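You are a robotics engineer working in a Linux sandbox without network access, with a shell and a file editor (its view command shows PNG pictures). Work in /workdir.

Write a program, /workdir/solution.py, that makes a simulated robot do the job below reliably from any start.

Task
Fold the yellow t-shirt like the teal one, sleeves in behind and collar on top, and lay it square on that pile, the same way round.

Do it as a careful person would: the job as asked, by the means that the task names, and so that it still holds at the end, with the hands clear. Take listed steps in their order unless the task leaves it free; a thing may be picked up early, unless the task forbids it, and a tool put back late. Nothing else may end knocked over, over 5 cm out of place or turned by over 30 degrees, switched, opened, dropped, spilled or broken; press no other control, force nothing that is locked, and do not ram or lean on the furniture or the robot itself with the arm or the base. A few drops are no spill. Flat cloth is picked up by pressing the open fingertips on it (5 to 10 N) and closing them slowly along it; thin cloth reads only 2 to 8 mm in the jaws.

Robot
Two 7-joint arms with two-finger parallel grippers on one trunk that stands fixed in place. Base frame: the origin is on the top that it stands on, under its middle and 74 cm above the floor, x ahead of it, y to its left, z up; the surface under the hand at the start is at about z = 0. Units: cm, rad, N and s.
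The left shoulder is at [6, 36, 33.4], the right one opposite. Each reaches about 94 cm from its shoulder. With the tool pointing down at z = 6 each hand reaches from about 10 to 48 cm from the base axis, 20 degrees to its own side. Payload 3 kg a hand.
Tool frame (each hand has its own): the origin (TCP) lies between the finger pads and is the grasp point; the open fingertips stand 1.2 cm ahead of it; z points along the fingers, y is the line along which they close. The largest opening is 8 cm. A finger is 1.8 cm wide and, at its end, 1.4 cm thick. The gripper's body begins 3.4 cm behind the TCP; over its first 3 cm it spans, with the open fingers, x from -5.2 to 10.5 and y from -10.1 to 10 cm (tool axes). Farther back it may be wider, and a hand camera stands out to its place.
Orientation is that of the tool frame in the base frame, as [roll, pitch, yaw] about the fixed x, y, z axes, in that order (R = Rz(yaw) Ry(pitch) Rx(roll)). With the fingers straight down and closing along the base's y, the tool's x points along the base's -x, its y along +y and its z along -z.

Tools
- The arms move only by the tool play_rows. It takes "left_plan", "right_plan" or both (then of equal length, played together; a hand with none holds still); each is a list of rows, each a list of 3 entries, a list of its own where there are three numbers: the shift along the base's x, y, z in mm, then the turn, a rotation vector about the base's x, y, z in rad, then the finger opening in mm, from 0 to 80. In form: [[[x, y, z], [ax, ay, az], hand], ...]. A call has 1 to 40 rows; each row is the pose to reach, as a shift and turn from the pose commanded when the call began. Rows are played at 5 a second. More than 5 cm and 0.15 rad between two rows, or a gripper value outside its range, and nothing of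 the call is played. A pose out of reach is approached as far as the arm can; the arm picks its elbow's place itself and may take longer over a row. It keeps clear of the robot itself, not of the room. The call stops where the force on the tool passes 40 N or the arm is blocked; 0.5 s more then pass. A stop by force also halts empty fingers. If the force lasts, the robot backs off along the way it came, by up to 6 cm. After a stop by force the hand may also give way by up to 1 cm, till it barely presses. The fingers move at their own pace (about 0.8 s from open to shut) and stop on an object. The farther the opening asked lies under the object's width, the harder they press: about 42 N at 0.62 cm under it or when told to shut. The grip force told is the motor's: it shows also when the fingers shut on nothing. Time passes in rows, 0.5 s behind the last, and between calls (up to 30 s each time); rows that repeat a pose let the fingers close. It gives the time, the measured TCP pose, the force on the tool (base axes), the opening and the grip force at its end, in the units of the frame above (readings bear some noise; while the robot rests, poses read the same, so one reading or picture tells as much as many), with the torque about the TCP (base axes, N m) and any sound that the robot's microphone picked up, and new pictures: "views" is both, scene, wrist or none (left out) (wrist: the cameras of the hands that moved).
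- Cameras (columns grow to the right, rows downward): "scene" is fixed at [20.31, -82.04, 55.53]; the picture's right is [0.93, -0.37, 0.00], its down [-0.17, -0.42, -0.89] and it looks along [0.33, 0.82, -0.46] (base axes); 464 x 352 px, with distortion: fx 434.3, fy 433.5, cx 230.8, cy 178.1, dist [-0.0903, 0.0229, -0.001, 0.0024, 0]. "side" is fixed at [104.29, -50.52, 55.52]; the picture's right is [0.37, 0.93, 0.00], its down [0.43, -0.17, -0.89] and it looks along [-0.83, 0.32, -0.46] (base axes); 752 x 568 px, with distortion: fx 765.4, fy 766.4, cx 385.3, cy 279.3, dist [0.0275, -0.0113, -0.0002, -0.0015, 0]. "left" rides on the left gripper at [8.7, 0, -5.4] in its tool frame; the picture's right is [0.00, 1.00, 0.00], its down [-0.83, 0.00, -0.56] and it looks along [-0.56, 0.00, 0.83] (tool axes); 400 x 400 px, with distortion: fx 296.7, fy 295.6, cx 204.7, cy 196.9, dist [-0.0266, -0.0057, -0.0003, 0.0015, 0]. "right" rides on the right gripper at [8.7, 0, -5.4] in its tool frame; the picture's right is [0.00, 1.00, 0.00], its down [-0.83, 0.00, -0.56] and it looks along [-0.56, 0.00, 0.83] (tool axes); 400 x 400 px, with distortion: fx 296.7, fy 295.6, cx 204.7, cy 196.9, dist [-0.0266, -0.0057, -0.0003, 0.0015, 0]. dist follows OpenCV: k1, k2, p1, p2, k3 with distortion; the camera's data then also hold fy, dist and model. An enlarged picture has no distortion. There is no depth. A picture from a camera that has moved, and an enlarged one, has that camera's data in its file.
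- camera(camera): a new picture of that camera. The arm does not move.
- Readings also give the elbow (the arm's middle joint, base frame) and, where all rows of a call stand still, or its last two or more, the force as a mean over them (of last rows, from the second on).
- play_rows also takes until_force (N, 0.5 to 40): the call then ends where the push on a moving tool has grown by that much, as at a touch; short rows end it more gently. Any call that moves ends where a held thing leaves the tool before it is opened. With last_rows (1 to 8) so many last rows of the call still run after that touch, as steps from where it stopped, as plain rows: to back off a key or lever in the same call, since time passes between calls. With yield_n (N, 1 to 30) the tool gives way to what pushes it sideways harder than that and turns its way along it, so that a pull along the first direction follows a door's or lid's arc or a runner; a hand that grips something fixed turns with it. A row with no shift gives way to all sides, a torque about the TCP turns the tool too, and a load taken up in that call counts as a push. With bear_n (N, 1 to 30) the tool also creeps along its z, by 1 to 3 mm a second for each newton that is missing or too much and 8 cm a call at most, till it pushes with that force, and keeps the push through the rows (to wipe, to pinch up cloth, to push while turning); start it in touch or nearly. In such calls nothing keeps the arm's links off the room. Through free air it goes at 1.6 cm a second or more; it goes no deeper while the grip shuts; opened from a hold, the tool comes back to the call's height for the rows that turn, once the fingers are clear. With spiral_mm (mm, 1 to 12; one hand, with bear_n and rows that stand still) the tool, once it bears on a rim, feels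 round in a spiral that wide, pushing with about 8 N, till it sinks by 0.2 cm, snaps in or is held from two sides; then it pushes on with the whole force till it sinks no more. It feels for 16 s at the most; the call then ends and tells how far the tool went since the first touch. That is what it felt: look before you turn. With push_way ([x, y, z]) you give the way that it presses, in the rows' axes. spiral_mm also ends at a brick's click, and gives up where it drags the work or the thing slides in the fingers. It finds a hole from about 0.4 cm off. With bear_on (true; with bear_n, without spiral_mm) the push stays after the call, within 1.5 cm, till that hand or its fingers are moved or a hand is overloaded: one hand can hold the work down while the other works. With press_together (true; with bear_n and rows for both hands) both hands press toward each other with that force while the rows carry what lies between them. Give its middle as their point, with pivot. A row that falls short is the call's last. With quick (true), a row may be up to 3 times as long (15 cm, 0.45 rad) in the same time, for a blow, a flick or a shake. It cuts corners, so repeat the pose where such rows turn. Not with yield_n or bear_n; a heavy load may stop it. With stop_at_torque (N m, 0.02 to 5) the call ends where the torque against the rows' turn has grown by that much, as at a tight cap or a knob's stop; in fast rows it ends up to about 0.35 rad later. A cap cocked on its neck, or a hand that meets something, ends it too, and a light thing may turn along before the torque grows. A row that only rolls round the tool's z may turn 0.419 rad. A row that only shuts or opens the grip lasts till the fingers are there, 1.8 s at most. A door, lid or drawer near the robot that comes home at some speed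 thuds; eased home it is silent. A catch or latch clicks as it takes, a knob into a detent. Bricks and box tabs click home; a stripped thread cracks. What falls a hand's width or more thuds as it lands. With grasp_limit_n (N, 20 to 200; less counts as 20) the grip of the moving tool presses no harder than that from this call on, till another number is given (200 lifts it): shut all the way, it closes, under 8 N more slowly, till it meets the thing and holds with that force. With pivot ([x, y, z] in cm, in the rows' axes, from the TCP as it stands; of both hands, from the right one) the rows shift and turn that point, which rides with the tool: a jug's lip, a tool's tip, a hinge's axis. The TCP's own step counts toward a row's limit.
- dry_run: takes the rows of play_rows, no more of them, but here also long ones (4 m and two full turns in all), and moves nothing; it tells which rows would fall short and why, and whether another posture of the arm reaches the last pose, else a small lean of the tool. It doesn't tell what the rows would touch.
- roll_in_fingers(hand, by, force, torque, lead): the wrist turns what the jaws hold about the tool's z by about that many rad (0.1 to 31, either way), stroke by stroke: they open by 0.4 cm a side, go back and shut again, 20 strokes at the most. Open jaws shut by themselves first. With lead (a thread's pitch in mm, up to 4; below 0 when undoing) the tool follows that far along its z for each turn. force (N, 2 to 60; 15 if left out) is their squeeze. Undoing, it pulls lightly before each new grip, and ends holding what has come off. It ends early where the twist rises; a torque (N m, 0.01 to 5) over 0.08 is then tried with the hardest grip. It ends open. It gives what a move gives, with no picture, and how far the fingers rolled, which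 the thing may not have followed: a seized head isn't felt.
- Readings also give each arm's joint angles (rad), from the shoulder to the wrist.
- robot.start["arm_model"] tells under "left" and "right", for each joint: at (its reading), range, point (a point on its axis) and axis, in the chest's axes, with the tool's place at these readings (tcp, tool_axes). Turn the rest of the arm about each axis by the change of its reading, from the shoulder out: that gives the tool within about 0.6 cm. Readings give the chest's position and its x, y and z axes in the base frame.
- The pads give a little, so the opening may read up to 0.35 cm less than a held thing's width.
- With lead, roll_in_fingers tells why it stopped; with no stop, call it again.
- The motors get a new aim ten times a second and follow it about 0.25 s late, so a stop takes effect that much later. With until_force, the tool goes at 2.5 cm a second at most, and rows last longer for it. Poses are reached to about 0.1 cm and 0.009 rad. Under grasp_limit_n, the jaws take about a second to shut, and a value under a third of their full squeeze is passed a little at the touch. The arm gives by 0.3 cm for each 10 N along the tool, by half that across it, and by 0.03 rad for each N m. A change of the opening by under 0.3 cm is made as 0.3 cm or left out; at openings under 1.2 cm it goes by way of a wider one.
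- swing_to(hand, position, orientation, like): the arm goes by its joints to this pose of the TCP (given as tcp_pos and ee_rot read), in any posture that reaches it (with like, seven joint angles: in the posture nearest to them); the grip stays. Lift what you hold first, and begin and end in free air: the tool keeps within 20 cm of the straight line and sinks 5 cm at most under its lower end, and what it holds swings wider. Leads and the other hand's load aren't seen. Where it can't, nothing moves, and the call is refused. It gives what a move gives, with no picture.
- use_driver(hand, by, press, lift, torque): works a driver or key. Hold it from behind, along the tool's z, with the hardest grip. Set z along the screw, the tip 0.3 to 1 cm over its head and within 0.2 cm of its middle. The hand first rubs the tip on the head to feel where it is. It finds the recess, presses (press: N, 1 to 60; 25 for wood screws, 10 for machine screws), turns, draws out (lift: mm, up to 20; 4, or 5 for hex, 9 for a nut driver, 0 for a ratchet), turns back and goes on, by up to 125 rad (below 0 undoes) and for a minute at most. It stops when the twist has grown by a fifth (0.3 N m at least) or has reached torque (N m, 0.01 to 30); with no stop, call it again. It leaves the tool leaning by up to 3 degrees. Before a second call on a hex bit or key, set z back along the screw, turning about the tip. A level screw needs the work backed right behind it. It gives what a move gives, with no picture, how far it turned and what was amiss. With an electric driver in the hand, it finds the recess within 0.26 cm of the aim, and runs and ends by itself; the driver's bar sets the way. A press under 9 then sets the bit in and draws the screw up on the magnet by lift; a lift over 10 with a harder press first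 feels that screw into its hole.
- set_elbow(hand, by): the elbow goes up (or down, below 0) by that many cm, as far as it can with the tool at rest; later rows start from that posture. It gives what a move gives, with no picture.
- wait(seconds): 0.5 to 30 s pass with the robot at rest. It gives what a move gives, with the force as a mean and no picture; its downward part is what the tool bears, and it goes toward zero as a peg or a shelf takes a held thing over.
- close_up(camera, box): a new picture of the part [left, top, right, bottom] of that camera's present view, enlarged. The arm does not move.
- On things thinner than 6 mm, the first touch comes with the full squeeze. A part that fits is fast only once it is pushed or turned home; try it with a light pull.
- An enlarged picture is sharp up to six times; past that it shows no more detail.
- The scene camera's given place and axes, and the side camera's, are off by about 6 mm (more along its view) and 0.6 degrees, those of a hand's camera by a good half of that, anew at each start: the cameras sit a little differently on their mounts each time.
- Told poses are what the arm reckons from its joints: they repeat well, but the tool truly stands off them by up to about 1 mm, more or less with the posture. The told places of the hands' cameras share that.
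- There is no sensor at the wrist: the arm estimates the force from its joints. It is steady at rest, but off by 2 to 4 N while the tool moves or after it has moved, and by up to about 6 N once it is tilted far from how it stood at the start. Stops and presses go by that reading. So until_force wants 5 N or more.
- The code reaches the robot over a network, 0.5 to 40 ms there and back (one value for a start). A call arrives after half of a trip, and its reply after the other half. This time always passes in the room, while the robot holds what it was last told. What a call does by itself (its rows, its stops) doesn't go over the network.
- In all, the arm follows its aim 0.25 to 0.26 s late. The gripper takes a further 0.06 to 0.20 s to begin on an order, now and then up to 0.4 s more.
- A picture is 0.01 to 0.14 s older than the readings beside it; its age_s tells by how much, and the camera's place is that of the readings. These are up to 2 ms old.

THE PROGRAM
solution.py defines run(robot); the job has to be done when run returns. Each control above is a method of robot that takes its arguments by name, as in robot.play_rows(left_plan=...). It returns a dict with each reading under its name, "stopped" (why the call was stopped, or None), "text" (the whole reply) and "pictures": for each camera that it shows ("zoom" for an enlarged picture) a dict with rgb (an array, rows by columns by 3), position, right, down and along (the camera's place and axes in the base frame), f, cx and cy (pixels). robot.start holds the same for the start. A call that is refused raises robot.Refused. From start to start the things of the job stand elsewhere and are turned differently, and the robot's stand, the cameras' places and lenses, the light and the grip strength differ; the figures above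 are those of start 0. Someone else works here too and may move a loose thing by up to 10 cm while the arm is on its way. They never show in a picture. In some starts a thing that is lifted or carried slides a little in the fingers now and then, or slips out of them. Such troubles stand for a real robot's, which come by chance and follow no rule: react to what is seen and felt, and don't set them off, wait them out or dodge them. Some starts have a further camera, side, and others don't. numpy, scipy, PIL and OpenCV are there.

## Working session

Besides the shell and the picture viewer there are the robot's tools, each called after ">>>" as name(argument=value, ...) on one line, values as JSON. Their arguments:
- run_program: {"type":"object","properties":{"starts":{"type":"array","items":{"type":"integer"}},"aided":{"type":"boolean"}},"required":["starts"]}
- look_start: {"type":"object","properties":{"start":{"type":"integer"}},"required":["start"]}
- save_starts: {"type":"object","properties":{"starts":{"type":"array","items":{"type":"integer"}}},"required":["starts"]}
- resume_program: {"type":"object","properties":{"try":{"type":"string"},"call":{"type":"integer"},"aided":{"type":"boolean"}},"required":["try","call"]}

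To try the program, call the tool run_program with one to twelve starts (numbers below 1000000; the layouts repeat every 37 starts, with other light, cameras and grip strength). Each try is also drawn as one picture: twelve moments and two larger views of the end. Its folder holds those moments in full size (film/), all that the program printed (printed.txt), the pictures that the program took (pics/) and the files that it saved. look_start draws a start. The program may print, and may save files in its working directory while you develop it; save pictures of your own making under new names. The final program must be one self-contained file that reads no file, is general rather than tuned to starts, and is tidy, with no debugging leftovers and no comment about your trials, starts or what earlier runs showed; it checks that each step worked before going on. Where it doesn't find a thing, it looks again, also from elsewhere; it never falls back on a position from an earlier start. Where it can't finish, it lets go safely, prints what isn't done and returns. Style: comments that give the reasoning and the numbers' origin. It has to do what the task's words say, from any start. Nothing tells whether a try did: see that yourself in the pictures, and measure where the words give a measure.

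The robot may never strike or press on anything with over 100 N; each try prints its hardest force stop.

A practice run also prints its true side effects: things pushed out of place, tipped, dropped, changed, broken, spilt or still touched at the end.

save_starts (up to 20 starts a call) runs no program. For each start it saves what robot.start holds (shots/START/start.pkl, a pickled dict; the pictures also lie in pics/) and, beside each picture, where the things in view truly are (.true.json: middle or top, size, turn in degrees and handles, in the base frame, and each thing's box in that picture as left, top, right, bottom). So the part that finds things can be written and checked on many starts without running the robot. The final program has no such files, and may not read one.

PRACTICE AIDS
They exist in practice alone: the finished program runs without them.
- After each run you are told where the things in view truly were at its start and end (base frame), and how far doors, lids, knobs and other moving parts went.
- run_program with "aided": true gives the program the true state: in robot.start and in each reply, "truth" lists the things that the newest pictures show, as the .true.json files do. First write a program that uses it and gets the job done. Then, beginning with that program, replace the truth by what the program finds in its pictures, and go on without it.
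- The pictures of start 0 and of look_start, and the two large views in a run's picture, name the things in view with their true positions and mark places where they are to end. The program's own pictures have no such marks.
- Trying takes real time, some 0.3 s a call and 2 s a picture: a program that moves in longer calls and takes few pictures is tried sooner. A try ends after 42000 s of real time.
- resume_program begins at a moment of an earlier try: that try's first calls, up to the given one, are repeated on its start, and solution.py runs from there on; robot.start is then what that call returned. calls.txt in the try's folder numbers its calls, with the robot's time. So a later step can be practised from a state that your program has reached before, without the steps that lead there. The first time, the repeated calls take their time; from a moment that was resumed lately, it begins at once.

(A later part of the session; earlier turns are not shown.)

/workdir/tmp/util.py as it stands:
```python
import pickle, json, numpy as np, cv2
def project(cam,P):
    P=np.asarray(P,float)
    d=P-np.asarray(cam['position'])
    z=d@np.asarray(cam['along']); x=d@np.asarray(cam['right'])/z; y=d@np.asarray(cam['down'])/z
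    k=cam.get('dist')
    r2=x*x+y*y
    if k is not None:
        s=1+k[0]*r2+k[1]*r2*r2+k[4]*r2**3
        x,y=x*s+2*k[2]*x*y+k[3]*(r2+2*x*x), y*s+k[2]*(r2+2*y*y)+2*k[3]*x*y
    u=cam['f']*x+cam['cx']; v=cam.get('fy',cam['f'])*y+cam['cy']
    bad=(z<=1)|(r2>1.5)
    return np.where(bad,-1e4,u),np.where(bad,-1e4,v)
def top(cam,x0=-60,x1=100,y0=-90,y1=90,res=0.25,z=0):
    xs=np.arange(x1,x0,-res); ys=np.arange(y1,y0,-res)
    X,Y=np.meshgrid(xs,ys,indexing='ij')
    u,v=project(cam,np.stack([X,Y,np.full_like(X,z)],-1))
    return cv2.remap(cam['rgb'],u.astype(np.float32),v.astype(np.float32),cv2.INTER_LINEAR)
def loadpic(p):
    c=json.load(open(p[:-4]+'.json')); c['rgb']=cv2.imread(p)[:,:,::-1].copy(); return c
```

```bash
cd /workdir && cat dev/x8.py; for s in 2 13; do echo == $s; cut -c1-260 runs/017_start$s/log.txt | head -50; done; for s in 19 12; do echo == $s; cut -c1-260 runs/017_start$s/log.txt | tail -14; tail -5 runs/017_start$s/printed.txt; done
```

```text
def push(job, by, leans, xs=(0, 2)):
    room = job.room; hand = pile_hand(room); way = np.sign(by); edge = -way * PILE_HALF[0]
    plans = []
    for x in xs:
        for t, r in leans:
            z = 2.2 + 4 * abs(r)
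            track = np.c_[room.pile([(x, y, z) for y in (edge - 3.5 * way, edge + by - 0.9 * way, edge + by - 3 * way)]), [room.pile.angle] * 3]
            plans.append(Plan(room, {hand: track}, [hand], 0.1 * x, (x, t, r), (0,), 0, [(t, r)]))
    plan, hover, stops = job.approach(plans, 80)
    LOG('PUSH', by, plan.note)
    stops = [{hand: changed(s[hand], grip=80)} for s in stops]
    job.arms.move(hover, dict(stops[0], speed=12), views='wrist')
    job.arms.move(dict(stops[1], speed=7), views='wrist')
    job.arms.move(stops[2], {hand: shifted(stops[2][hand], [0, 0, 10])})
    expect = room.pile([0, by])
    flaw, pile = find_pile(job.watch(hand, expect, 46), expect)
    LOG.truth(LOG.last, 'WATCH pile')
    LOG('pile', flaw, 'moved', room.pile.local(pile.origin), 'turned', np.degrees(wrap(pile.angle - room.pile.angle)))
    room.pile = pile


def run(robot):
    try:
        job = Job(robot); job.survey(); a = job.arms
        if START in (2, 13):
            job.swing({'left': np.array([29, 5.9, 18, -2.3, -0.2, -0.2, 0]), 'right': np.array([11.6, -14.6, 17.8, 0.9, -0.2, -0.2, 0]) + (START == 13) * np.array([3, 0, 0, 0, 0.2, 0.2, 0])})
            l0, r0 = np.array([23.7, -1.3, 15, -2.3, -0.2, -0.2, 0]), np.array([13.7, -13, 15, 0.9, 0, 0, 0])
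            if START == 13: l0[4:6] = 0
            for d in range(0, 36, 5):
                a.move({'left': shifted(l0, d * unit(-0.7)), 'right': shifted(r0, d * unit(-0.7))})
            return
        hand = pile_hand(job.room)
        job.swing({OTHER[hand]: PARKED[OTHER[hand]][0]})
        flaw, job.room.pile = find_pile(job.watch(hand, job.room.pile.origin, 46), job.room.pile.origin)
        LOG.truth(LOG.last, 'WATCH pile')
        by = 9 if START in (35, 12) else 11
        push(job, by, [(0, 0)] if START % 2 == 0 else [(0, 0), (0, -0.15), (0, -0.3)])
        push(job, -by, [(-0.5, 0)], (0,))
    except Exception:
        import traceback
        LOG('FAILED', traceback.format_exc()[-900:])
== 2
m1 t=2.5 real=5 rows=swing l:[38.1, 24.0, 63.2, -0.0, -0.5, -0.0] F[0.6, -0.6, 0.3] w8.01 e0 q[0.3,-0.2,-0.1,1.5,0.2,2.3,0.4]  
m2 t=5.0 real=9 rows=swing r:[38.0, -24.0, 63.1, 0.0, -0.5, 0.0] F[0.2, 0.0, 0.6] w8.01 e0 q[0.4,-0.2,-0.1,1.5,0.2,2.3,0.4]  
SURVEY PICS 004
SURVEY TRUTH [[27.8, 24.7, 0.2], [32.8, 32.3, 0.2], [33.0, 36.4, 0.1], [21.6, 22.2, 0.1]] neck [20.6, 39.8, 0.2] open 0.21 top 7.3 corners [[34.9, 36.4, 1.1], [21.8, 42.9, 0.7], [17.2, 24.9, 3.8], [24.8, 18.7, 1.3]]
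room [58.0, 30.0, 20.0, 39.0] [43.74, 11.16] 134
m3 t=10.9 real=24 rows=swing l:[29.1, 5.9, 18.0, -2.3, -0.2, -0.2] F[-0.9, -1.0, 0.2] w8.01 e1 q[1.0,-0.2,-0.1,2.8,0.5,0.6,-1.8]  
m4 t=14.1 real=31 rows=swing r:[11.6, -14.6, 17.8, 0.9, -0.2, -0.2] F[0.1, 0.9, 0.1] w8.01 e17 q[0.6,-0.8,0.8,3.0,0.7,1.2,-0.2]  
m5 t=15.4 real=33 rows=3 l:[23.6, -1.3, 15.0, -2.3, -0.2, -0.2] F[-0.4, 1.0, -0.4] w0.0 e1 q[1.1,-0.1,0.0,2.7,0.6,0.5,-1.7] r:[13.0, -13.4, 16.0, 0.9, -0.1, -0.1] F[0.6, -0.8, -1.0] w0.0 ERR1.3 e46 q[0.2,-1.7,1.4,3.0,1.4,1.8,-0.6]  
     | right hand out of reach, approached as far as the arm can: row 3 (row 3: joint 2, 4 at its end (1 is at the shoulder); short by 1.2 cm and 0.105 rad)
m6 t=16.1 real=35 rows=1 l:[25.6, -2.9, 15.0, -2.3, -0.2, -0.2] F[-1.7, 1.0, -0.7] w0.0 e1 q[1.1,0.0,-0.0,2.6,0.6,0.5,-1.7] r:[13.3, -13.5, 16.0, 0.9, -0.1, -0.1] F[0.5, 0.3, -0.3] w0.0 ERR2.4 e46 q[0.2,-1.7,1.4,3.0,1.4,1.8,-0.6]  
     | right hand out of reach, approached as far as the arm can: row 1 (row 1: joint 2, 4 at its end (1 is at the shoulder); short by 2.4 cm and 0.052 rad)
m7 t=16.8 real=36 rows=1 l:[26.5, -3.8, 15.0, -2.3, -0.2, -0.2] F[-1.4, 1.1, -0.6] w0.0 e1 q[1.1,0.0,-0.0,2.6,0.6,0.5,-1.7] r:[13.6, -13.6, 15.9, 0.9, -0.1, -0.1] F[0.9, 1.1, -0.1] w0.0 ERR2.2 e46 q[0.2,-1.7,1.4,3.0,1.4,1.8,-0.6]  
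     | right hand out of reach, approached as far as the arm can: row 1 (row 1: joint 2, 4 at its end (1 is at the shoulder); short by 2.3 cm and 0.035 rad)
m8 t=17.5 real=38 rows=1 l:[27.1, -4.1, 15.0, -2.3, -0.2, -0.2] F[-1.0, 0.8, -0.9] w0.0 e1 q[1.1,0.0,-0.0,2.6,0.6,0.5,-1.7] r:[13.9, -13.6, 15.9, 0.9, -0.1, -0.1] F[0.2, 0.9, -0.4] w0.0 ERR2.2 e46 q[0.2,-1.7,1.4,3.0,1.4,1.8,-0.6]  
     | right hand out of reach, approached as far as the arm can: row 1 (row 1: joint 2, 4 at its end (1 is at the shoulder); short by 2.1 cm and 0.035 rad)
m9 t=18.2 real=39 rows=1 l:[27.5, -4.5, 15.0, -2.3, -0.2, -0.2] F[-0.7, 0.3, -1.3] w0.0 e1 q[1.1,0.1,-0.0,2.6,0.6,0.5,-1.8] r:[14.2, -13.7, 15.9, 0.9, -0.1, -0.1] F[0.3, 0.7, -0.4] w0.0 ERR4.3 e46 q[0.2,-1.7,1.4,3.0,1.4,1.8,-0.6]  
     | right hand out of reach, approached as far as the arm can: row 1 (row 1: joint 2, 4 at its end (1 is at the shoulder); short by 4.3 cm and 0.087 rad)
m10 t=18.9 real=41 rows=1 l:[28.8, -5.6, 15.0, -2.3, -0.2, -0.2] F[-0.7, 0.8, -0.9] w0.0 e1 q[1.1,0.1,-0.0,2.5,0.6,0.5,-1.7] r:[14.6, -13.7, 15.9, 0.9, -0.1, -0.1] F[-0.1, 0.2, 0.0] w0.0 ERR2.8 e46 q[0.2,-1.7,1.4,3.0,1.4,1.8,-0.6]  
     | right hand out of reach, approached as far as the arm can: row 1 (row 1: joint 2, 4 at its end (1 is at the shoulder); short by 2.7 cm and 0.035 rad)
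m11 t=19.6 real=42 rows=1 l:[29.4, -6.1, 15.0, -2.3, -0.2, -0.2] F[-0.2, 0.8, -0.8] w0.0 e1 q[1.1,0.1,-0.0,2.5,0.6,0.6,-1.7] r:[14.8, -14.0, 15.8, 0.9, -0.1, -0.1] F[-0.2, 0.5, 0.3] w0.0 ERR2.6 e46 q[0.2,-1.7,1.4,3.0,1.4,1.8,-0.6]  
     | right hand out of reach, approached as far as the arm can: row 1 (row 1: joint 2, 4 at its end (1 is at the shoulder); short by 2.6 cm and 0.035 rad)
m12 t=20.3 real=43 rows=1 l:[29.7, -6.4, 15.0, -2.3, -0.2, -0.2] F[-0.2, 1.2, -0.4] w0.0 e1 q[1.1,0.1,-0.0,2.5,0.6,0.6,-1.7] r:[15.2, -14.0, 15.8, 0.9, -0.1, -0.1] F[-0.7, -0.1, -0.6] w0.0 ERR2.5 e46 q[0.2,-1.7,1.4,3.0,1.4,1.8,-0.6]  
     | right hand out of reach, approached as far as the arm can: row 1 (row 1: joint 2, 4 at its end (1 is at the shoulder); short by 2.4 cm and 0.035 rad)
m13 t=21.1 real=45 rows=1 l:[29.9, -6.5, 15.0, -2.3, -0.2, -0.2] F[-0.2, 1.4, -0.6] w0.0 e1 q[1.1,0.1,-0.0,2.5,0.6,0.6,-1.7] r:[15.5, -14.1, 15.7, 0.9, -0.1, -0.1] F[-0.6, 0.0, 0.3] w0.0 ERR2.3 e46 q[0.1,-1.7,1.4,3.0,1.4,1.8,-0.6]  
     | right hand out of reach, approached as far as the arm can: row 1 (row 1: joint 2, 4 at its end (1 is at the shoulder); short by 2.3 cm and 0.035 rad)
m14 t=21.8 real=46 rows=1 l:[31.6, -8.0, 15.0, -2.3, -0.2, -0.2] F[0.3, 1.1, -0.3] w0.0 e1 q[1.0,0.2,-0.0,2.4,0.5,0.6,-1.7] r:[16.0, -14.4, 15.8, 0.9, -0.1, -0.1] F[-0.2, 0.2, 0.5] w0.0 ERR3.8 e46 q[0.1,-1.7,1.4,3.0,1.4,1.8,-0.7]  
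     | right hand out of reach, approached as far as the arm can: row 1 (row 1: joint 2, 4 at its end (1 is at the shoulder); short by 3.8 cm and 0.035 rad)
m15 t=22.5 real=49 rows=1 l:[33.5, -9.6, 15.0, -2.3, -0.2, -0.2] F[-0.2, 1.6, 0.0] w0.0 e1 q[1.0,0.2,-0.0,2.3,0.5,0.6,-1.7] r:[16.3, -14.5, 15.8, 0.9, -0.1, -0.1] F[-0.3, -0.4, -0.2] w0.0 ERR4.0 e46 q[0.1,-1.7,1.4,3.0,1.4,1.8,-0.7]  
     | right hand out of reach, approached as far as the arm can: row 1 (row 1: joint 2, 4 at its end (1 is at the shoulder); short by 4.0 cm and 0.017 rad)
m16 t=23.2 real=51 rows=1 l:[35.3, -11.1, 15.0, -2.3, -0.2, -0.2] F[-1.8, 1.4, -0.5] w0.0 e1 q[1.0,0.3,-0.0,2.2,0.5,0.6,-1.7] r:[17.2, -15.1, 15.8, 0.9, -0.1, -0.1] F[-0.1, 1.0, -1.2] w0.0 ERR3.4 e46 q[0.1,-1.7,1.4,3.0,1.4,1.8,-0.7]  
     | right hand out of reach, approached as far as the arm can: row 1 (row 1: joint 2, 4 at its end (1 is at the shoulder); short by 3.4 cm and 0.017 rad)
m17 t=24.0 real=53 rows=1 l:[37.2, -12.7, 15.0, -2.3, -0.2, -0.2] F[-1.5, 0.5, -0.7] w0.0 e1 q[1.0,0.3,-0.0,2.1,0.5,0.7,-1.7] r:[18.2, -15.6, 15.8, 0.9, -0.0, -0.1] F[-1.2, 1.4, 0.7] w0.0 ERR3.3 e46 q[0.0,-1.7,1.4,3.0,1.4,1.8,-0.8]  
     | right hand out of reach, approached as far as the arm can: row 1 (row 1: joint 2, 4 at its end (1 is at the shoulder); short by 3.3 cm and 0.017 rad)
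m18 t=27.1 real=60 rows=1 l:[39.1, -14.4, 15.0, -2.3, -0.2, -0.2] F[-2.4, 1.0, -0.2] w0.0 e26 q[-0.2,1.1,1.3,2.0,-1.0,0.9,-0.8] r:[19.0, -16.2, 15.8, 0.9, -0.0, -0.1] F[0.3, -1.1, 0.7] w0.0 ERR3.3 e46 q[0.0,-1.7,1.4,3.0,1.4,1.8,-0.8]  
     | right hand out of reach, approached as far as the arm can: row 1 (row 1: joint 2, 4 at its end (1 is at the shoulder); short by 3.2 cm and 0.017 rad)
== 13
m1 t=3.1 real=5 rows=swing l:[38.1, 24.0, 63.1, 0.0, -0.5, -0.0] F[1.5, 0.1, -1.6] w7.99 e0 q[0.3,-0.2,-0.0,1.5,0.2,2.3,0.4]  
m2 t=5.6 real=9 rows=swing r:[38.1, -24.0, 63.1, 0.0, -0.5, -0.0] F[-0.7, 1.0, 2.5] w7.99 e0 q[0.4,-0.2,-0.1,1.5,0.2,2.3,0.4]  
SURVEY PICS 005
SURVEY TRUTH [[33.5, 29.0, 0.2], [37.5, 37.3, 0.2], [37.1, 41.3, 0.1], [27.7, 25.6, 0.1]] neck [24.4, 42.9, 0.2] open 0.21 top 7.3 corners [[38.9, 41.6, 1.1], [25.0, 46.1, 0.7], [23.0, 27.7, 3.8], [31.5, 22.7, 1.3]]
room [62.0, 29.0, 39.0, 40.0] [45.93, 11.16] 141
m3 t=11.6 real=22 rows=swing l:[29.0, 5.9, 18.0, -2.3, -0.2, -0.2] F[0.8, -1.2, -1.9] w7.99 e1 q[1.0,-0.2,-0.1,2.8,0.5,0.6,-1.8]  
   swing refused right [14.6, -14.6, 17.8, 0.9, 0.0, 0.0] it found no way there; nothing moved
   swing refused right [14.6, -14.6, 17.8, 0.9, 0.0, 0.0] it found no way there; nothing moved
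m4 t=14.4 real=29 rows=swing l:[36.5, 45.5, 42.1, -0.5, 0.0, -0.0] F[0.1, -0.4, 0.2] w7.99 e0 q[-0.3,-0.8,-0.0,2.5,-0.0,1.4,-0.8]  
   swing refused right [14.6, -14.6, 17.8, 0.9, 0.0, 0.0] it found no way there; nothing moved
m5 t=17.1 real=34 rows=swing l:[29.1, 5.9, 18.0, -2.3, -0.2, -0.2] F[0.5, -2.3, -0.1] w7.99 e1 q[0.9,-0.2,-0.1,2.8,0.5,0.6,-1.8]  
m6 t=20.8 real=42 rows=12 l:[23.7, -1.3, 15.0, -2.3, -0.0, 0.0] F[0.8, -2.3, -0.6] w0.0 e0 q[1.0,-0.0,0.2,2.7,0.0,0.5,-1.2] r:[15.8, -13.7, 19.1, 0.8, -0.0, -0.0] F[-0.1, -0.8, 0.0] w0.0 ERR4.6 e44 q[0.1,-1.7,1.3,3.0,1.3,1.8,-0.6]  
     | right hand out of reach, approached as far as the arm can: row 12 (row 12: joint 2, 4 at its end (1 is at the shoulder); short by 4.6 cm and 0.087 rad)
m7 t=21.6 real=44 rows=1 l:[25.6, -2.9, 15.0, -2.3, -0.0, 0.0] F[-0.5, -0.6, -1.0] w0.0 e0 q[0.9,0.0,0.2,2.6,0.0,0.5,-1.2] r:[16.0, -13.8, 18.9, 0.8, -0.0, -0.0] F[0.2, -0.4, 0.2] w0.0 ERR2.3 e44 q[0.1,-1.7,1.3,3.0,1.3,1.8,-0.6]  
     | right hand out of reach, approached as far as the arm can: row 1 (row 1: joint 2, 4 at its end (1 is at the shoulder); short by 2.3 cm and 0.035 rad)
m8 t=22.3 real=46 rows=1 l:[26.5, -3.7, 15.0, -2.3, -0.0, 0.0] F[0.4, -1.5, -2.2] w0.0 e0 q[0.9,0.0,0.2,2.6,-0.0,0.5,-1.2] r:[16.1, -13.8, 18.7, 0.8, -0.0, -0.0] F[0.1, -0.6, 1.0] w0.0 ERR2.2 e44 q[0.1,-1.7,1.3,3.0,1.3,1.8,-0.6]  
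     | right hand out of reach, approached as far as the arm can: row 1 (row 1: joint 2, 4 at its end (1 is at the shoulder); short by 2.2 cm and 0.035 rad)
m9 t=23.1 real=48 rows=1 l:[27.5, -4.5, 15.0, -2.3, 0.0, -0.0] F[1.2, -2.0, -1.9] w0.0 e0 q[0.9,0.1,0.2,2.5,-0.0,0.5,-1.2] r:[16.3, -13.9, 18.4, 0.8, -0.0, -0.0] F[-0.1, -0.5, 0.8] w0.0 ERR4.4 e44 q[0.1,-1.7,1.3,3.0,1.3,1.8,-0.6]  
     | right hand out of reach, approached as far as the arm can: row 1 (row 1: joint 2, 4 at its end (1 is at the shoulder); short by 4.4 cm and 0.087 rad)
m10 t=23.8 real=50 rows=1 l:[29.5, -6.2, 15.0, -2.3, 0.0, -0.0] F[2.6, -0.3, -1.0] w0.0 e1 q[0.9,0.1,0.1,2.5,-0.0,0.6,-1.2] r:[16.5, -14.0, 18.3, 0.8, -0.0, -0.0] F[0.6, -0.2, 0.8] w0.0 ERR3.8 e44 q[0.1,-1.7,1.3,3.0,1.3,1.8,-0.6]  
     | right hand out of reach, approached as far as the arm can: row 1 (row 1: joint 2, 4 at its end (1 is at the shoulder); short by 3.8 cm and 0.035 rad)
m11 t=25.0 real=52 rows=1 l:[31.4, -7.7, 15.0, -2.3, 0.0, -0.0] F[0.2, -1.3, -2.2] w0.0 e2 q[0.7,0.2,0.3,2.4,-0.1,0.6,-1.2] r:[17.0, -14.3, 18.2, 0.8, -0.0, -0.0] F[0.4, 0.1, 0.9] w0.0 ERR3.7 e44 q[0.1,-1.7,1.3,3.0,1.3,1.8,-0.6]  
     | right hand out of reach, approached as far as the arm can: row 1 (row 1: joint 2, 4 at its end (1 is at the shoulder); short by 3.7 cm and 0.017 rad)
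m12 t=26.1 real=55 rows=1 l:[33.3, -9.4, 15.0, -2.3, 0.0, -0.0] F[1.5, -2.0, -1.2] w0.0 e4 q[0.6,0.3,0.5,2.3,-0.2,0.6,-1.1] r:[17.8, -14.8, 18.1, 0.8, -0.0, -0.0] F[1.3, 1.3, 1.3] w0.0 ERR3.3 e44 q[0.0,-1.7,1.3,3.0,1.3,1.8,-0.7]  
     | right hand out of reach, approached as far as the arm can: row 1 (row 1: joint 2, 4 at its end (1 is at the shoulder); short by 3.3 cm and 0.017 rad)
m13 t=26.8 real=57 rows=1 l:[35.2, -10.9, 15.0, -2.3, -0.0, -0.0] F[1.1, -3.1, -0.3] w0.0 e4 q[0.6,0.3,0.4,2.2,-0.2,0.7,-1.1] r:[18.7, -15.4, 18.0, 0.8, -0.0, -0.0] F[-0.3, 1.2, 0.6] w0.0 ERR3.2 e44 q[0.0,-1.7,1.3,3.0,1.3,1.8,-0.7]  
     | right hand out of reach, approached as far as the arm can: row 1 (row 1: joint 2, 4 at its end (1 is at the shoulder); short by 3.2 cm and 0.017 rad)
m14 t=29.9 real=64 rows=1 l:[37.0, -12.6, 15.1, -2.3, 0.0, 0.0] F[-0.6, 0.2, -3.1] w0.0 e37 q[-0.2,1.5,1.6,2.0,-1.5,1.6,-0.5] r:[19.5, -16.0, 17.9, 0.8, -0.0, -0.0] F[0.3, 2.1, 0.1] w0.0 ERR3.1 e44 q[-0.0,-1.7,1.3,3.0,1.3,1.8,-0.8]  
     | right hand out of reach, approached as far as the arm can: row 1 (row 1: joint 2, 4 at its end (1 is at the shoulder); short by 3.1 cm and 0.017 rad)
m15 t=30.6 real=67 rows=1 l:[39.0, -14.2, 15.0, -2.3, 0.0, 0.0] F[-1.3, -2.2, -3.8] w0.0 e34 q[-0.2,1.4,1.6,1.9,-1.5,1.5,-0.6] r:[21.1, -17.2, 17.8, 0.9, -0.0, -0.0] F[-1.4, 0.9, 2.1] w0.0 ERR2.1 e44 q[-0.1,-1.7,1.3,3.0,1.3,1.8,-0.9]  
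     | right hand out of reach, approached as far as the arm can: row 1 (row 1: joint 2, 4 at its end (1 is at the shoulder); short by 2.1 cm and 0.017 rad)
m16 t=31.9 real=70 rows=4 l:[44.7, -19.0, 15.0, -2.3, -0.0, 0.0] F[-0.6, -1.1, -2.9] w0.0 e28 q[-0.0,1.5,1.5,1.6,-1.5,1.5,-0.7] r:[29.6, -25.4, 16.5, 0.9, -0.0, -0.0] F[0.0, 1.2, 1.4] w0.0 ERR2.6 e42 q[-0.6,-1.6,1.4,3.0,1.4,1.6,-1.3]  
     | right hand out of reach, approached as far as the arm can: row 4 (row 4: the arm would meet the robot's body; short by 2.6 cm and 0.0 rad)
m17 t=33.5 real=73 rows=2 l:[46.6, -20.7, 15.0, -2.3, 0.0, 0.0] F[1.0, -0.8, -0.4] w0.0 e26 q[0.0,1.5,1.5,1.5,-1.5,1.5,-0.8] r:[32.2, -27.7, 16.2, 0.9, -0.0, -0.0] F[0.1, 1.2, 1.3] w0.0 ERR3.2 e31 q[-0.6,-1.1,1.3,3.0,1.2,1.2,-1.4]  
     | right hand out of reach, approached as far as the arm can: row 2 (row 2: the arm would meet the other arm; short by 3.2 cm and 0.017 rad)
== 19
   clash ['right'] stop 2
   clash ['right'] stop 2
   clash ['right'] stop 2
FAILED Traceback (most recent call last):
  File "solution.py", line 1193, in run
    push(job, -by, [(-0.5, 0)], (0,))
    ~~~~^^^^^^^^^^^^^^^^^^^^^^^^^^^^^
  File "solution.py", line 1164, in push
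    plan, hover, stops = job.approach(plans, 80)
                         ~~~~~~~~~~~~^^^^^^^^^^^
  File "solution.py", line 844, in approach
    raise NoWay('the arms have no way for the next step')
<run_path>.NoWay: the arms have no way for the next step

== 12
   clash ['right'] stop 2
   clash ['right'] stop 2
   clash ['right'] stop 2
FAILED Traceback (most recent call last):
  File "solution.py", line 1193, in run
    push(job, -by, [(-0.5, 0)], (0,))
    ~~~~^^^^^^^^^^^^^^^^^^^^^^^^^^^^^
  File "solution.py", line 1164, in push
    plan, hover, stops = job.approach(plans, 80)
                         ~~~~~~~~~~~~^^^^^^^^^^^
  File "solution.py", line 844, in approach
    raise NoWay('the arms have no way for the next step')
<run_path>.NoWay: the arms have no way for the next step
```

```bash
cd /workdir && cat tmp/watch.py tmp/mock.py tmp/lg.py tmp/t50.py; ls runs | grep 016
```

```text
import sys,glob,os,re,ast,numpy as np,cv2
sys.path.insert(0,'/workdir/dev'); sys.path.insert(0,'/workdir/tmp')
from a_core import *
import util
def entries(d,pat):
    out=[];last=None
    for l in open(d+'/log.txt'):
        m=re.match(r'(.*) PICS (\d+)',l)
        if m and re.search(pat,m.group(1)): last=[m.group(1),m.group(2),None]; out.append(last)
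        elif m: last=None
        m=re.match(r'(.*) TRUTH (\[\[.*\]\]) neck (\[.*?\])',l)
        if m and last: last[2]=ast.literal_eval(m.group(2))+[ast.literal_eval(m.group(3))]
    keep=[]
    for e in out:
        if keep and e[2] and keep[-1][2] and abs(np.array(e[2])-keep[-1][2]).max()<1.0 and e[0]==keep[-1][0]: continue
        keep.append(e)
    return keep
def view(a,c,half,n,z=0.5):
    res=2*half/n; g=(np.arange(n)*res-half)
    P=np.array(c)+(-g)[:,None,None]*unit(0.)+g[None,:,None]*unit(-np.pi/2)
    u,v=project(a,np.dstack([P,np.full((n,n),z)])); im=cv2.remap(a['rgb'],u,v,cv2.INTER_CUBIC)
    ok=im.sum(-1)>0
    return np.ascontiguousarray(np.clip(im*(170/np.percentile(im[ok],85)),0,255).astype(np.uint8))
def load(d,num):
    return [util.loadpic(f) for k in (num,'%03d'%(int(num)-1)) for f in glob.glob(f'{d}/pics/{k}_*.png') if 'left' in f or 'right' in f]
if __name__=='__main__':
    pat,cols,n=sys.argv[1],int(sys.argv[2]),int(sys.argv[3]); half=float(os.environ.get('HALF',32))
    ims=[]
    for d in sys.argv[4:]:
        for tag,num,tr in entries(d,pat):
            for a in load(d,num)[:1]:
                z=5.5 if 'END' in tag else 0.5
                g=Grid((35,-5),60,0.5); m=largest(g.sample(a,is_yellow(a['rgb']),z)>0.5); p=g.xy[m]; c=(p.max(0)+p.min(0))/2 if len(p) else np.array((35,0))
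                im=view(a,c,half,n,z); cv2.putText(im,d.split('_start')[1]+' '+num+' '+tag.split()[-1],(4,14),0,0.5,(255,255,255))
                for name,q in zip(('H2','H1','S1','S2','N'),tr or []):
                    u,v=int((half-(q[1]-c[1]))*n/2/half),int((half-(q[0]-c[0]))*n/2/half)
                    col=(255,0,255) if q[2]<4 and q[2]>-1 else (0,255,255)
                    cv2.circle(im,(u,v),2,col,-1); cv2.putText(im,name,(u+3,v-3),0,0.35,col)
                ims.append(im)
    ims+=[np.zeros_like(ims[0])]*(-len(ims)%cols)
    cv2.imwrite('/workdir/tmp/a.png',np.vstack([np.hstack(ims[i:i+cols]) for i in range(0,len(ims),cols)])[:,:,::-1])
import sys,os,pickle,time,numpy as np,cv2
from scipy.spatial.transform import Rotation as R
sys.path.insert(0,'/workdir')
L=pickle.load(open('/workdir/tmp/layouts.pkl','rb')); L[25].update(ways=L[26]['ways'],edges=L[26]['edges'])
class Refused(Exception): pass
class Mock:
    Refused=Refused; mock=True
    def __init__(s,n,sol):
        s.sol=sol; d=pickle.load(open(f'/workdir/shots/{n%37}/start.pkl','rb')); s.l=L[n%37]; s.t=0
        s.e=s.l['edges'].copy()
        if n%37==21: s.e[2]=5
        elif s.l['pile'][1]<0: s.e[1]=120-s.e[3]
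        else: s.e[2]=120-s.e[0]
        s.p={h:np.array(d[h+'_tcp_pos']) for h in('left','right')}; s.r={h:R.from_euler('xyz',d[h+'_ee_rot']) for h in s.p}; s.w={h:8.0 for h in s.p}
        s.poly=np.array(s.l['heap']['corners'])[:,:2]; s.start=d
    def pic(s,h):
        M=s.r[h].as_matrix(); c=dict(position=s.p[h]+M@[8.7,0,-5.4],right=M@[0,1,0],down=M@[-.829,0,-.56],along=M@[-.56,0,.829],f=296.7,cx=200,cy=200)
        v,u=np.indices((400,400)); d=c['along']+((u-c['cx'])/c['f'])[...,None]*c['right']+((v-c['cy'])/c['f'])[...,None]*c['down']
        P=(c['position']+d*(-c['position'][2]/np.minimum(d[...,2:],-1e-3)))[...,:2]
        im=np.zeros((400,400,3),np.uint8); im[:]=(120,100,80); im[(P@s.l['ways'].T<s.e).all(-1)]=(90,120,95)
        def fill(poly,z,col):
            Q=(c['position']+d*((z-c['position'][2])/np.minimum(d[...,2:],-1e-3)))[...,:2]
            m=np.zeros((1600,1600),np.uint8); cv2.fillPoly(m,[np.int32(np.round((np.array(poly)+80)*10))],1)
            q=((Q+80)*10).astype(np.float32); im[cv2.remap(m,q[...,0],q[...,1],cv2.INTER_NEAREST)>0]=col
        fill(s.sol.Frame(s.l['pile'],s.l['collar'])(s.sol.PILE_OUTLINE),4,(40,120,125)); fill(s.poly,0.3,(190,160,50))
        return dict(c,rgb=im)
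    def reply(s,cams=()):
        o=dict(time_s=s.t,stopped=None,text='',pictures={h:s.pic(h) for h in cams})
        for h in s.p: o.update({h+'_tcp_pos':s.p[h].round(2).tolist(),h+'_ee_rot':s.r[h].as_euler('xyz').tolist(),h+'_width':s.w[h],h+'_force':[0,0,0],h+'_elbow':[0,0,0]})
        return o
    def dry_run(s,**k):
        assert all(len(v)<=40 for v in k.values()); return dict(text='every row is in reach')
    def camera(s,camera): return s.reply([camera])
    def wait(s,seconds): s.t+=seconds; return s.reply()
    def swing_to(s,hand,position,orientation,like): s.p[hand]=np.array(position); s.r[hand]=R.from_euler('xyz',orientation); s.t+=2; return s.reply()
    def play_rows(s,views=None,**k):
        hs=[h for h in s.p if h+'_plan' in k]
        for h in hs:
            rows=k[h+'_plan']; assert 1<=len(rows)<=40
            last=(np.zeros(3),R.identity())
            for a,b,g in rows:
                a=np.array(a)/10; b=R.from_rotvec(b); assert 0<=g<=80
                assert np.linalg.norm(a-last[0])<=5 and (b*last[1].inv()).magnitude()<=0.15,('row',a-last[0],(b*last[1].inv()).magnitude())
                last=(a,b)
            s.p[h]=s.p[h]+a; s.r[h]=b*s.r[h]; s.w[h]=max(g/10,0.4)
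            if 'bear_n' in k: s.p[h][2]-=0.3
        s.t+=len(rows)*0.2+0.5+(2.5 if 'bear_n' in k else 0)
        return s.reply(hs if views in('wrist','both') else ())
def go(n):
    d=f'/workdir/tmp/mock/x_start{n}'; os.makedirs(d,exist_ok=True); os.chdir(d)
    if os.path.exists('log.txt'): os.remove('log.txt')
    sys.modules.pop('solution',None); import solution
    m=Mock(n,solution); t=time.time(); solution.run(m); print(n,'sim',round(m.t),'cpu',round(time.time()-t,1))
if __name__=='__main__':
    for n in sys.argv[1:]: go(int(n))
import sys,re
for f in sys.argv[1:]:
    print('==',f)
    for l in open(f+'/log.txt'):
        l=l.rstrip()
        l=re.sub(r' real=\d+','',l); l=re.sub(r', -?0\.0, -?0\.0\]',']',l); l=re.sub(r' F\[[^\]]*\]','',l); l=l.replace(', ',',').replace("{'views': 'wrist'}",'').replace("{'views': 'both'}",'').replace("{'bear_n': 7,'push_way': [0,0,-1]}",'BEAR'); l=re.sub(r'<[^>]*>','',l); l=l.replace('np.float64','')
        print(l[:230])
import sys,pickle,numpy as np
sys.path.insert(0,'/workdir/dev')
from a_core import *
L=pickle.load(open('/workdir/tmp/layouts.pkl','rb'))
for n in sorted(L):
    l=L[n]; p=np.array(l['pile'][:2]); a=l['collar']; u=unit(a); v=unit(a+np.pi/2)
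    near=min(HANDS,key=lambda h:length(p-BASE[h])); far=OTHER[near]
    s=1 if v@(BASE[far]-p)>0 else -1
    cf=p-10.2*u+8*s*v; cn=p-10.2*u-8*s*v; cc=p+10.2*u+8*s*v
    def clear(c):
        d=c-BASE[far]; t=np.clip((BASE[near]-BASE[far])@d/(d@d),0,1); return length(BASE[far]+t*d-BASE[near])
    print(n,near[0],p.round(0),round(np.degrees(a)),'far corner',cf.round(0),'dist %.0f clear %.0f'%(length(cf-BASE[far]),clear(cf)),'near corner',cn.round(0),'dist %.0f'%length(cn-BASE[near]),'collar corner dist %.0f clear %.0f'%(length(cc-BASE[far]),clear(cc)), 'edges',l['edges'], np.degrees(bearing(l['ways'][0])).round())
016_start0
016_start1
016_start11
016_start12
016_start15
016_start21
016_start3
016_start30
016_start4
016_start5
016_start8
016_start9
```

```bash
cd /workdir && python tmp/watch.py 'LOOK' 8 240 runs/016_start{0,3,4,9,11,21} | tail -3
```

```text
(no output)
```

View /workdir/tmp/a.png

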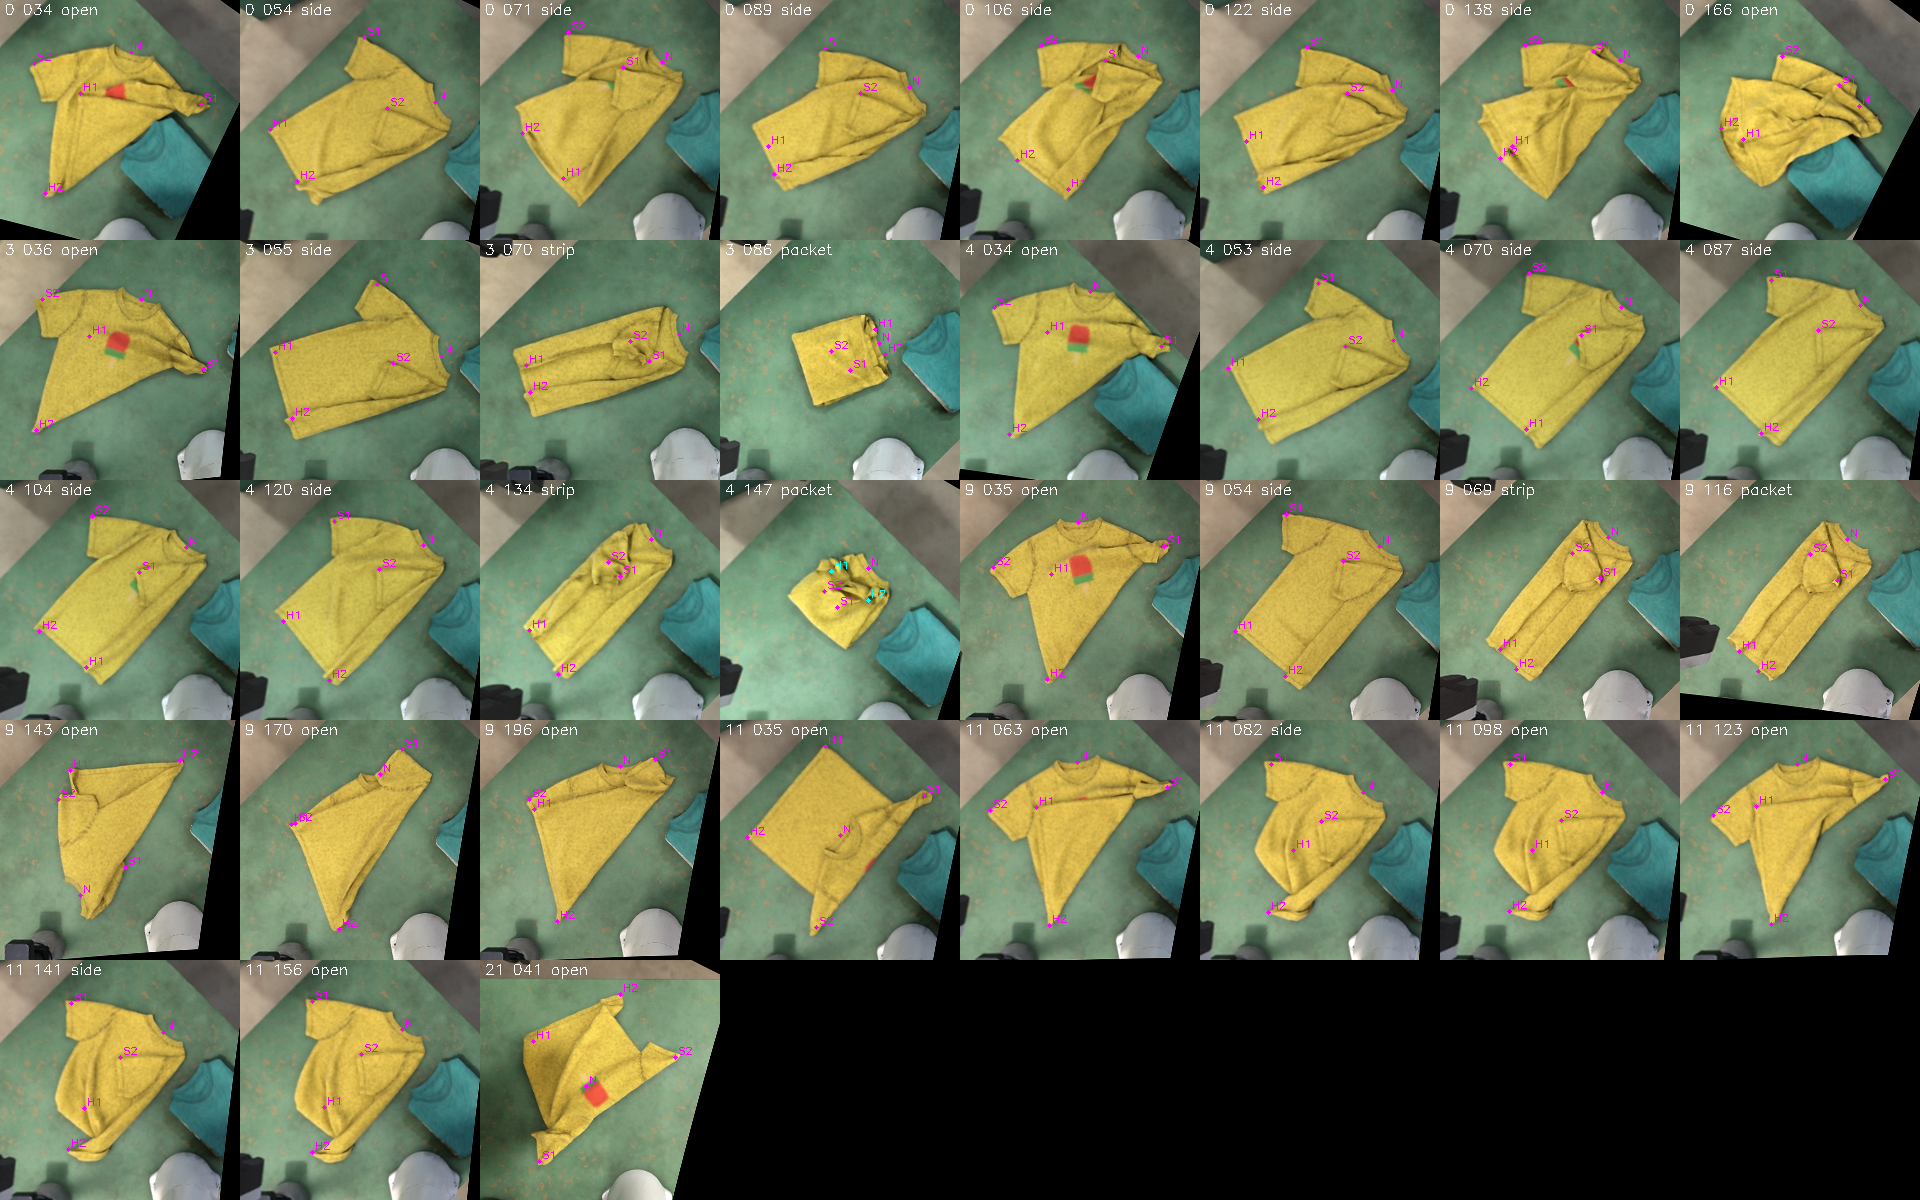

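```bash
cd /workdir && python tmp/t50.py | cut -c1-170
```

```text
0 r [ 27. -48.] 43 far corner [ 14. -49.] dist 85 clear 7 near corner [ 25. -60.] dist 31 collar corner dist 75 clear 23 edges [40. 39. 29. 77.] 45.0
1 l [50. 17.] 143 far corner [53.  5.] dist 63 clear 55 near corner [63. 18.] dist 60 collar corner dist 62 clear 36 edges [68. 28. 51. 39.] 44.0
2 l [44. 11.] 133 far corner [45. -2.] dist 51 clear 54 near corner [56.  9.] dist 57 collar corner dist 55 clear 34 edges [58. 29. 63. 40.] 45.0
3 r [ 34. -52.] 42 far corner [ 21. -53.] dist 90 clear 12 near corner [ 32. -65.] dist 39 collar corner dist 81 clear 27 edges [40. 42. 30. 78.] 45.0
4 r [ 26. -46.] 46 far corner [ 13. -48.] dist 85 clear 6 near corner [ 25. -59.] dist 30 collar corner dist 73 clear 21 edges [40. 52. 30. 68.] 44.0
5 l [58. 30.] 140 far corner [60. 18.] dist 76 clear 51 near corner [70. 30.] dist 65 collar corner dist 77 clear 36 edges [83. 35. 42. 34.] 44.0
6 l [58. 32.] 138 far corner [61. 19.] dist 77 clear 51 near corner [71. 31.] dist 66 collar corner dist 79 clear 36 edges [82. 34. 33. 34.] 45.0
7 r [ 29. -46.] 49 far corner [ 16. -49.] dist 85 clear 9 near corner [ 28. -59.] dist 32 collar corner dist 73 clear 23 edges [39. 42. 30. 78.] 46.0
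8 l [47. 14.] 141 far corner [50.  2.] dist 58 clear 54 near corner [60. 14.] dist 58 collar corner dist 58 clear 35 edges [68. 30. 52. 38.] 44.0
9 r [ 32. -51.] 44 far corner [ 20. -52.] dist 89 clear 11 near corner [ 31. -64.] dist 37 collar corner dist 79 clear 26 edges [39. 46. 30. 77.] 45.0
10 l [52. 27.] 145 far corner [56. 14.] dist 71 clear 51 near corner [65. 27.] dist 60 collar corner dist 70 clear 34 edges [82. 35. 39. 34.] 45.0
11 r [ 26. -44.] 44 far corner [ 13. -46.] dist 82 clear 6 near corner [ 24. -57.] dist 28 collar corner dist 71 clear 22 edges [39. 52. 30. 68.] 46.0
12 r [ 28. -55.] 45 far corner [ 16. -56.] dist 93 clear 7 near corner [ 27. -68.] dist 38 collar corner dist 82 clear 21 edges [35. 17. 35. 83.] 45.0
13 l [46. 11.] 139 far corner [48. -2.] dist 54 clear 56 near corner [59. 10.] dist 59 collar corner dist 55 clear 36 edges [62. 32. 58. 40.] 45.0
14 r [ 29. -48.] 48 far corner [ 16. -51.] dist 87 clear 8 near corner [ 28. -61.] dist 34 collar corner dist 75 clear 23 edges [40. 48. 30. 68.] 45.0
15 r [ 31. -57.] 53 far corner [ 19. -61.] dist 98 clear 9 near corner [ 31. -70.] dist 43 collar corner dist 84 clear 21 edges [34. 28. 35. 83.] 45.0
16 l [48. 17.] 136 far corner [50.  4.] dist 60 clear 54 near corner [61. 15.] dist 59 collar corner dist 62 clear 35 edges [68. 28. 47. 40.] 45.0
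17 r [ 26. -44.] 48 far corner [ 13. -47.] dist 83 clear 6 near corner [ 25. -57.] dist 29 collar corner dist 71 clear 21 edges [40. 53. 29. 68.] 45.0
18 r [ 26. -44.] 47 far corner [ 13. -46.] dist 82 clear 6 near corner [ 25. -57.] dist 28 collar corner dist 70 clear 21 edges [39. 50. 29. 68.] 45.0
19 r [ 27. -46.] 45 far corner [ 14. -48.] dist 84 clear 7 near corner [ 25. -59.] dist 30 collar corner dist 73 clear 22 edges [40. 52. 28. 68.] 45.0
20 r [ 26. -46.] 45 far corner [ 13. -47.] dist 83 clear 6 near corner [ 24. -58.] dist 29 collar corner dist 72 clear 21 edges [39. 42. 30. 77.] 45.0
21 l [48. 27.] 184 far corner [59. 20.] dist 77 clear 50 near corner [58. 35.] dist 52 collar corner dist 63 clear 37 edges [65. 45.  1. 73.] 0.0
22 r [ 27. -46.] 47 far corner [ 14. -48.] dist 84 clear 7 near corner [ 26. -59.] dist 30 collar corner dist 72 clear 22 edges [40. 50. 29. 68.] 45.0
23 l [49. 18.] 142 far corner [52.  5.] dist 62 clear 54 near corner [62. 18.] dist 59 collar corner dist 62 clear 35 edges [68. 29. 16. 40.] 45.0
24 r [ 27. -48.] 49 far corner [ 14. -50.] dist 86 clear 7 near corner [ 26. -60.] dist 32 collar corner dist 74 clear 21 edges [40. 17. 28. 68.] 44.0
25 r [ 35. -52.] 50 far corner [ 22. -55.] dist 92 clear 13 near corner [ 34. -65.] dist 41 collar corner dist 81 clear 26 edges [117.   0.  13.  69.] 28.0
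26 r [ 34. -54.] 45 far corner [ 21. -55.] dist 92 clear 12 near corner [ 32. -66.] dist 40 collar corner dist 82 clear 26 edges [39. 40. 28. 78.] 46.0
27 r [ 28. -49.] 47 far corner [ 15. -51.] dist 87 clear 8 near corner [ 27. -62.] dist 33 collar corner dist 76 clear 22 edges [40. 35. 28. 78.] 44.0
28 r [ 29. -49.] 52 far corner [ 17. -52.] dist 89 clear 9 near corner [ 29. -62.] dist 35 collar corner dist 76 clear 22 edges [41. 39. 28. 77.] 45.0
29 r [ 29. -47.] 53 far corner [ 16. -50.] dist 87 clear 8 near corner [ 29. -60.] dist 33 collar corner dist 73 clear 22 edges [38. 39. 31. 78.] 46.0
30 r [ 24. -51.] 43 far corner [ 11. -52.] dist 88 clear 4 near corner [ 22. -64.] dist 32 collar corner dist 77 clear 19 edges [35. 41. 32. 72.] 44.0
31 r [ 24. -49.] 51 far corner [ 11. -52.] dist 88 clear 4 near corner [ 24. -62.] dist 32 collar corner dist 74 clear 18 edges [35. 45. 33. 75.] 45.0
32 r [ 28. -47.] 41 far corner [ 15. -48.] dist 85 clear 8 near corner [ 25. -60.] dist 31 collar corner dist 75 clear 23 edges [40. 15. 31. 68.] 45.0
33 r [ 29. -47.] 51 far corner [ 16. -50.] dist 87 clear 9 near corner [ 29. -60.] dist 33 collar corner dist 74 clear 23 edges [40. 41. 30. 78.] 46.0
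34 l [44. 18.] 139 far corner [47.  5.] dist 58 clear 50 near corner [57. 17.] dist 54 collar corner dist 60 clear 31 edges [68. 33. 48. 34.] 45.0
35 r [ 23. -51.] 47 far corner [ 10. -53.] dist 89 clear 3 near corner [ 22. -64.] dist 32 collar corner dist 76 clear 17 edges [34. 45. 34. 73.] 46.0
36 r [ 26. -45.] 48 far corner [ 14. -47.] dist 83 clear 6 near corner [ 25. -58.] dist 29 collar corner dist 71 clear 21 edges [39. 28. 31. 69.] 46.0
```

```bash
cd /workdir && HALF=22 python tmp/watch.py 'LOOK (strip|packet)|END' 6 300 runs/016_start{3,4,12,30,15,1,5,8} | tail -3; grep -H "HANG PICS\|DOWN PICS" runs/016_start{3,12,30}/log.txt
```

```text
runs/016_start3/log.txt:HANG PICS 029
runs/016_start3/log.txt:HANG PICS 048
runs/016_start3/log.txt:HANG PICS 098
runs/016_start3/log.txt:DOWN PICS 100
runs/016_start12/log.txt:HANG PICS 028
runs/016_start12/log.txt:HANG PICS 049
runs/016_start12/log.txt:HANG PICS 066
runs/016_start12/log.txt:HANG PICS 083
runs/016_start30/log.txt:HANG PICS 029
runs/016_start30/log.txt:HANG PICS 048
runs/016_start30/log.txt:HANG PICS 065
runs/016_start30/log.txt:HANG PICS 082
runs/016_start30/log.txt:HANG PICS 099
```

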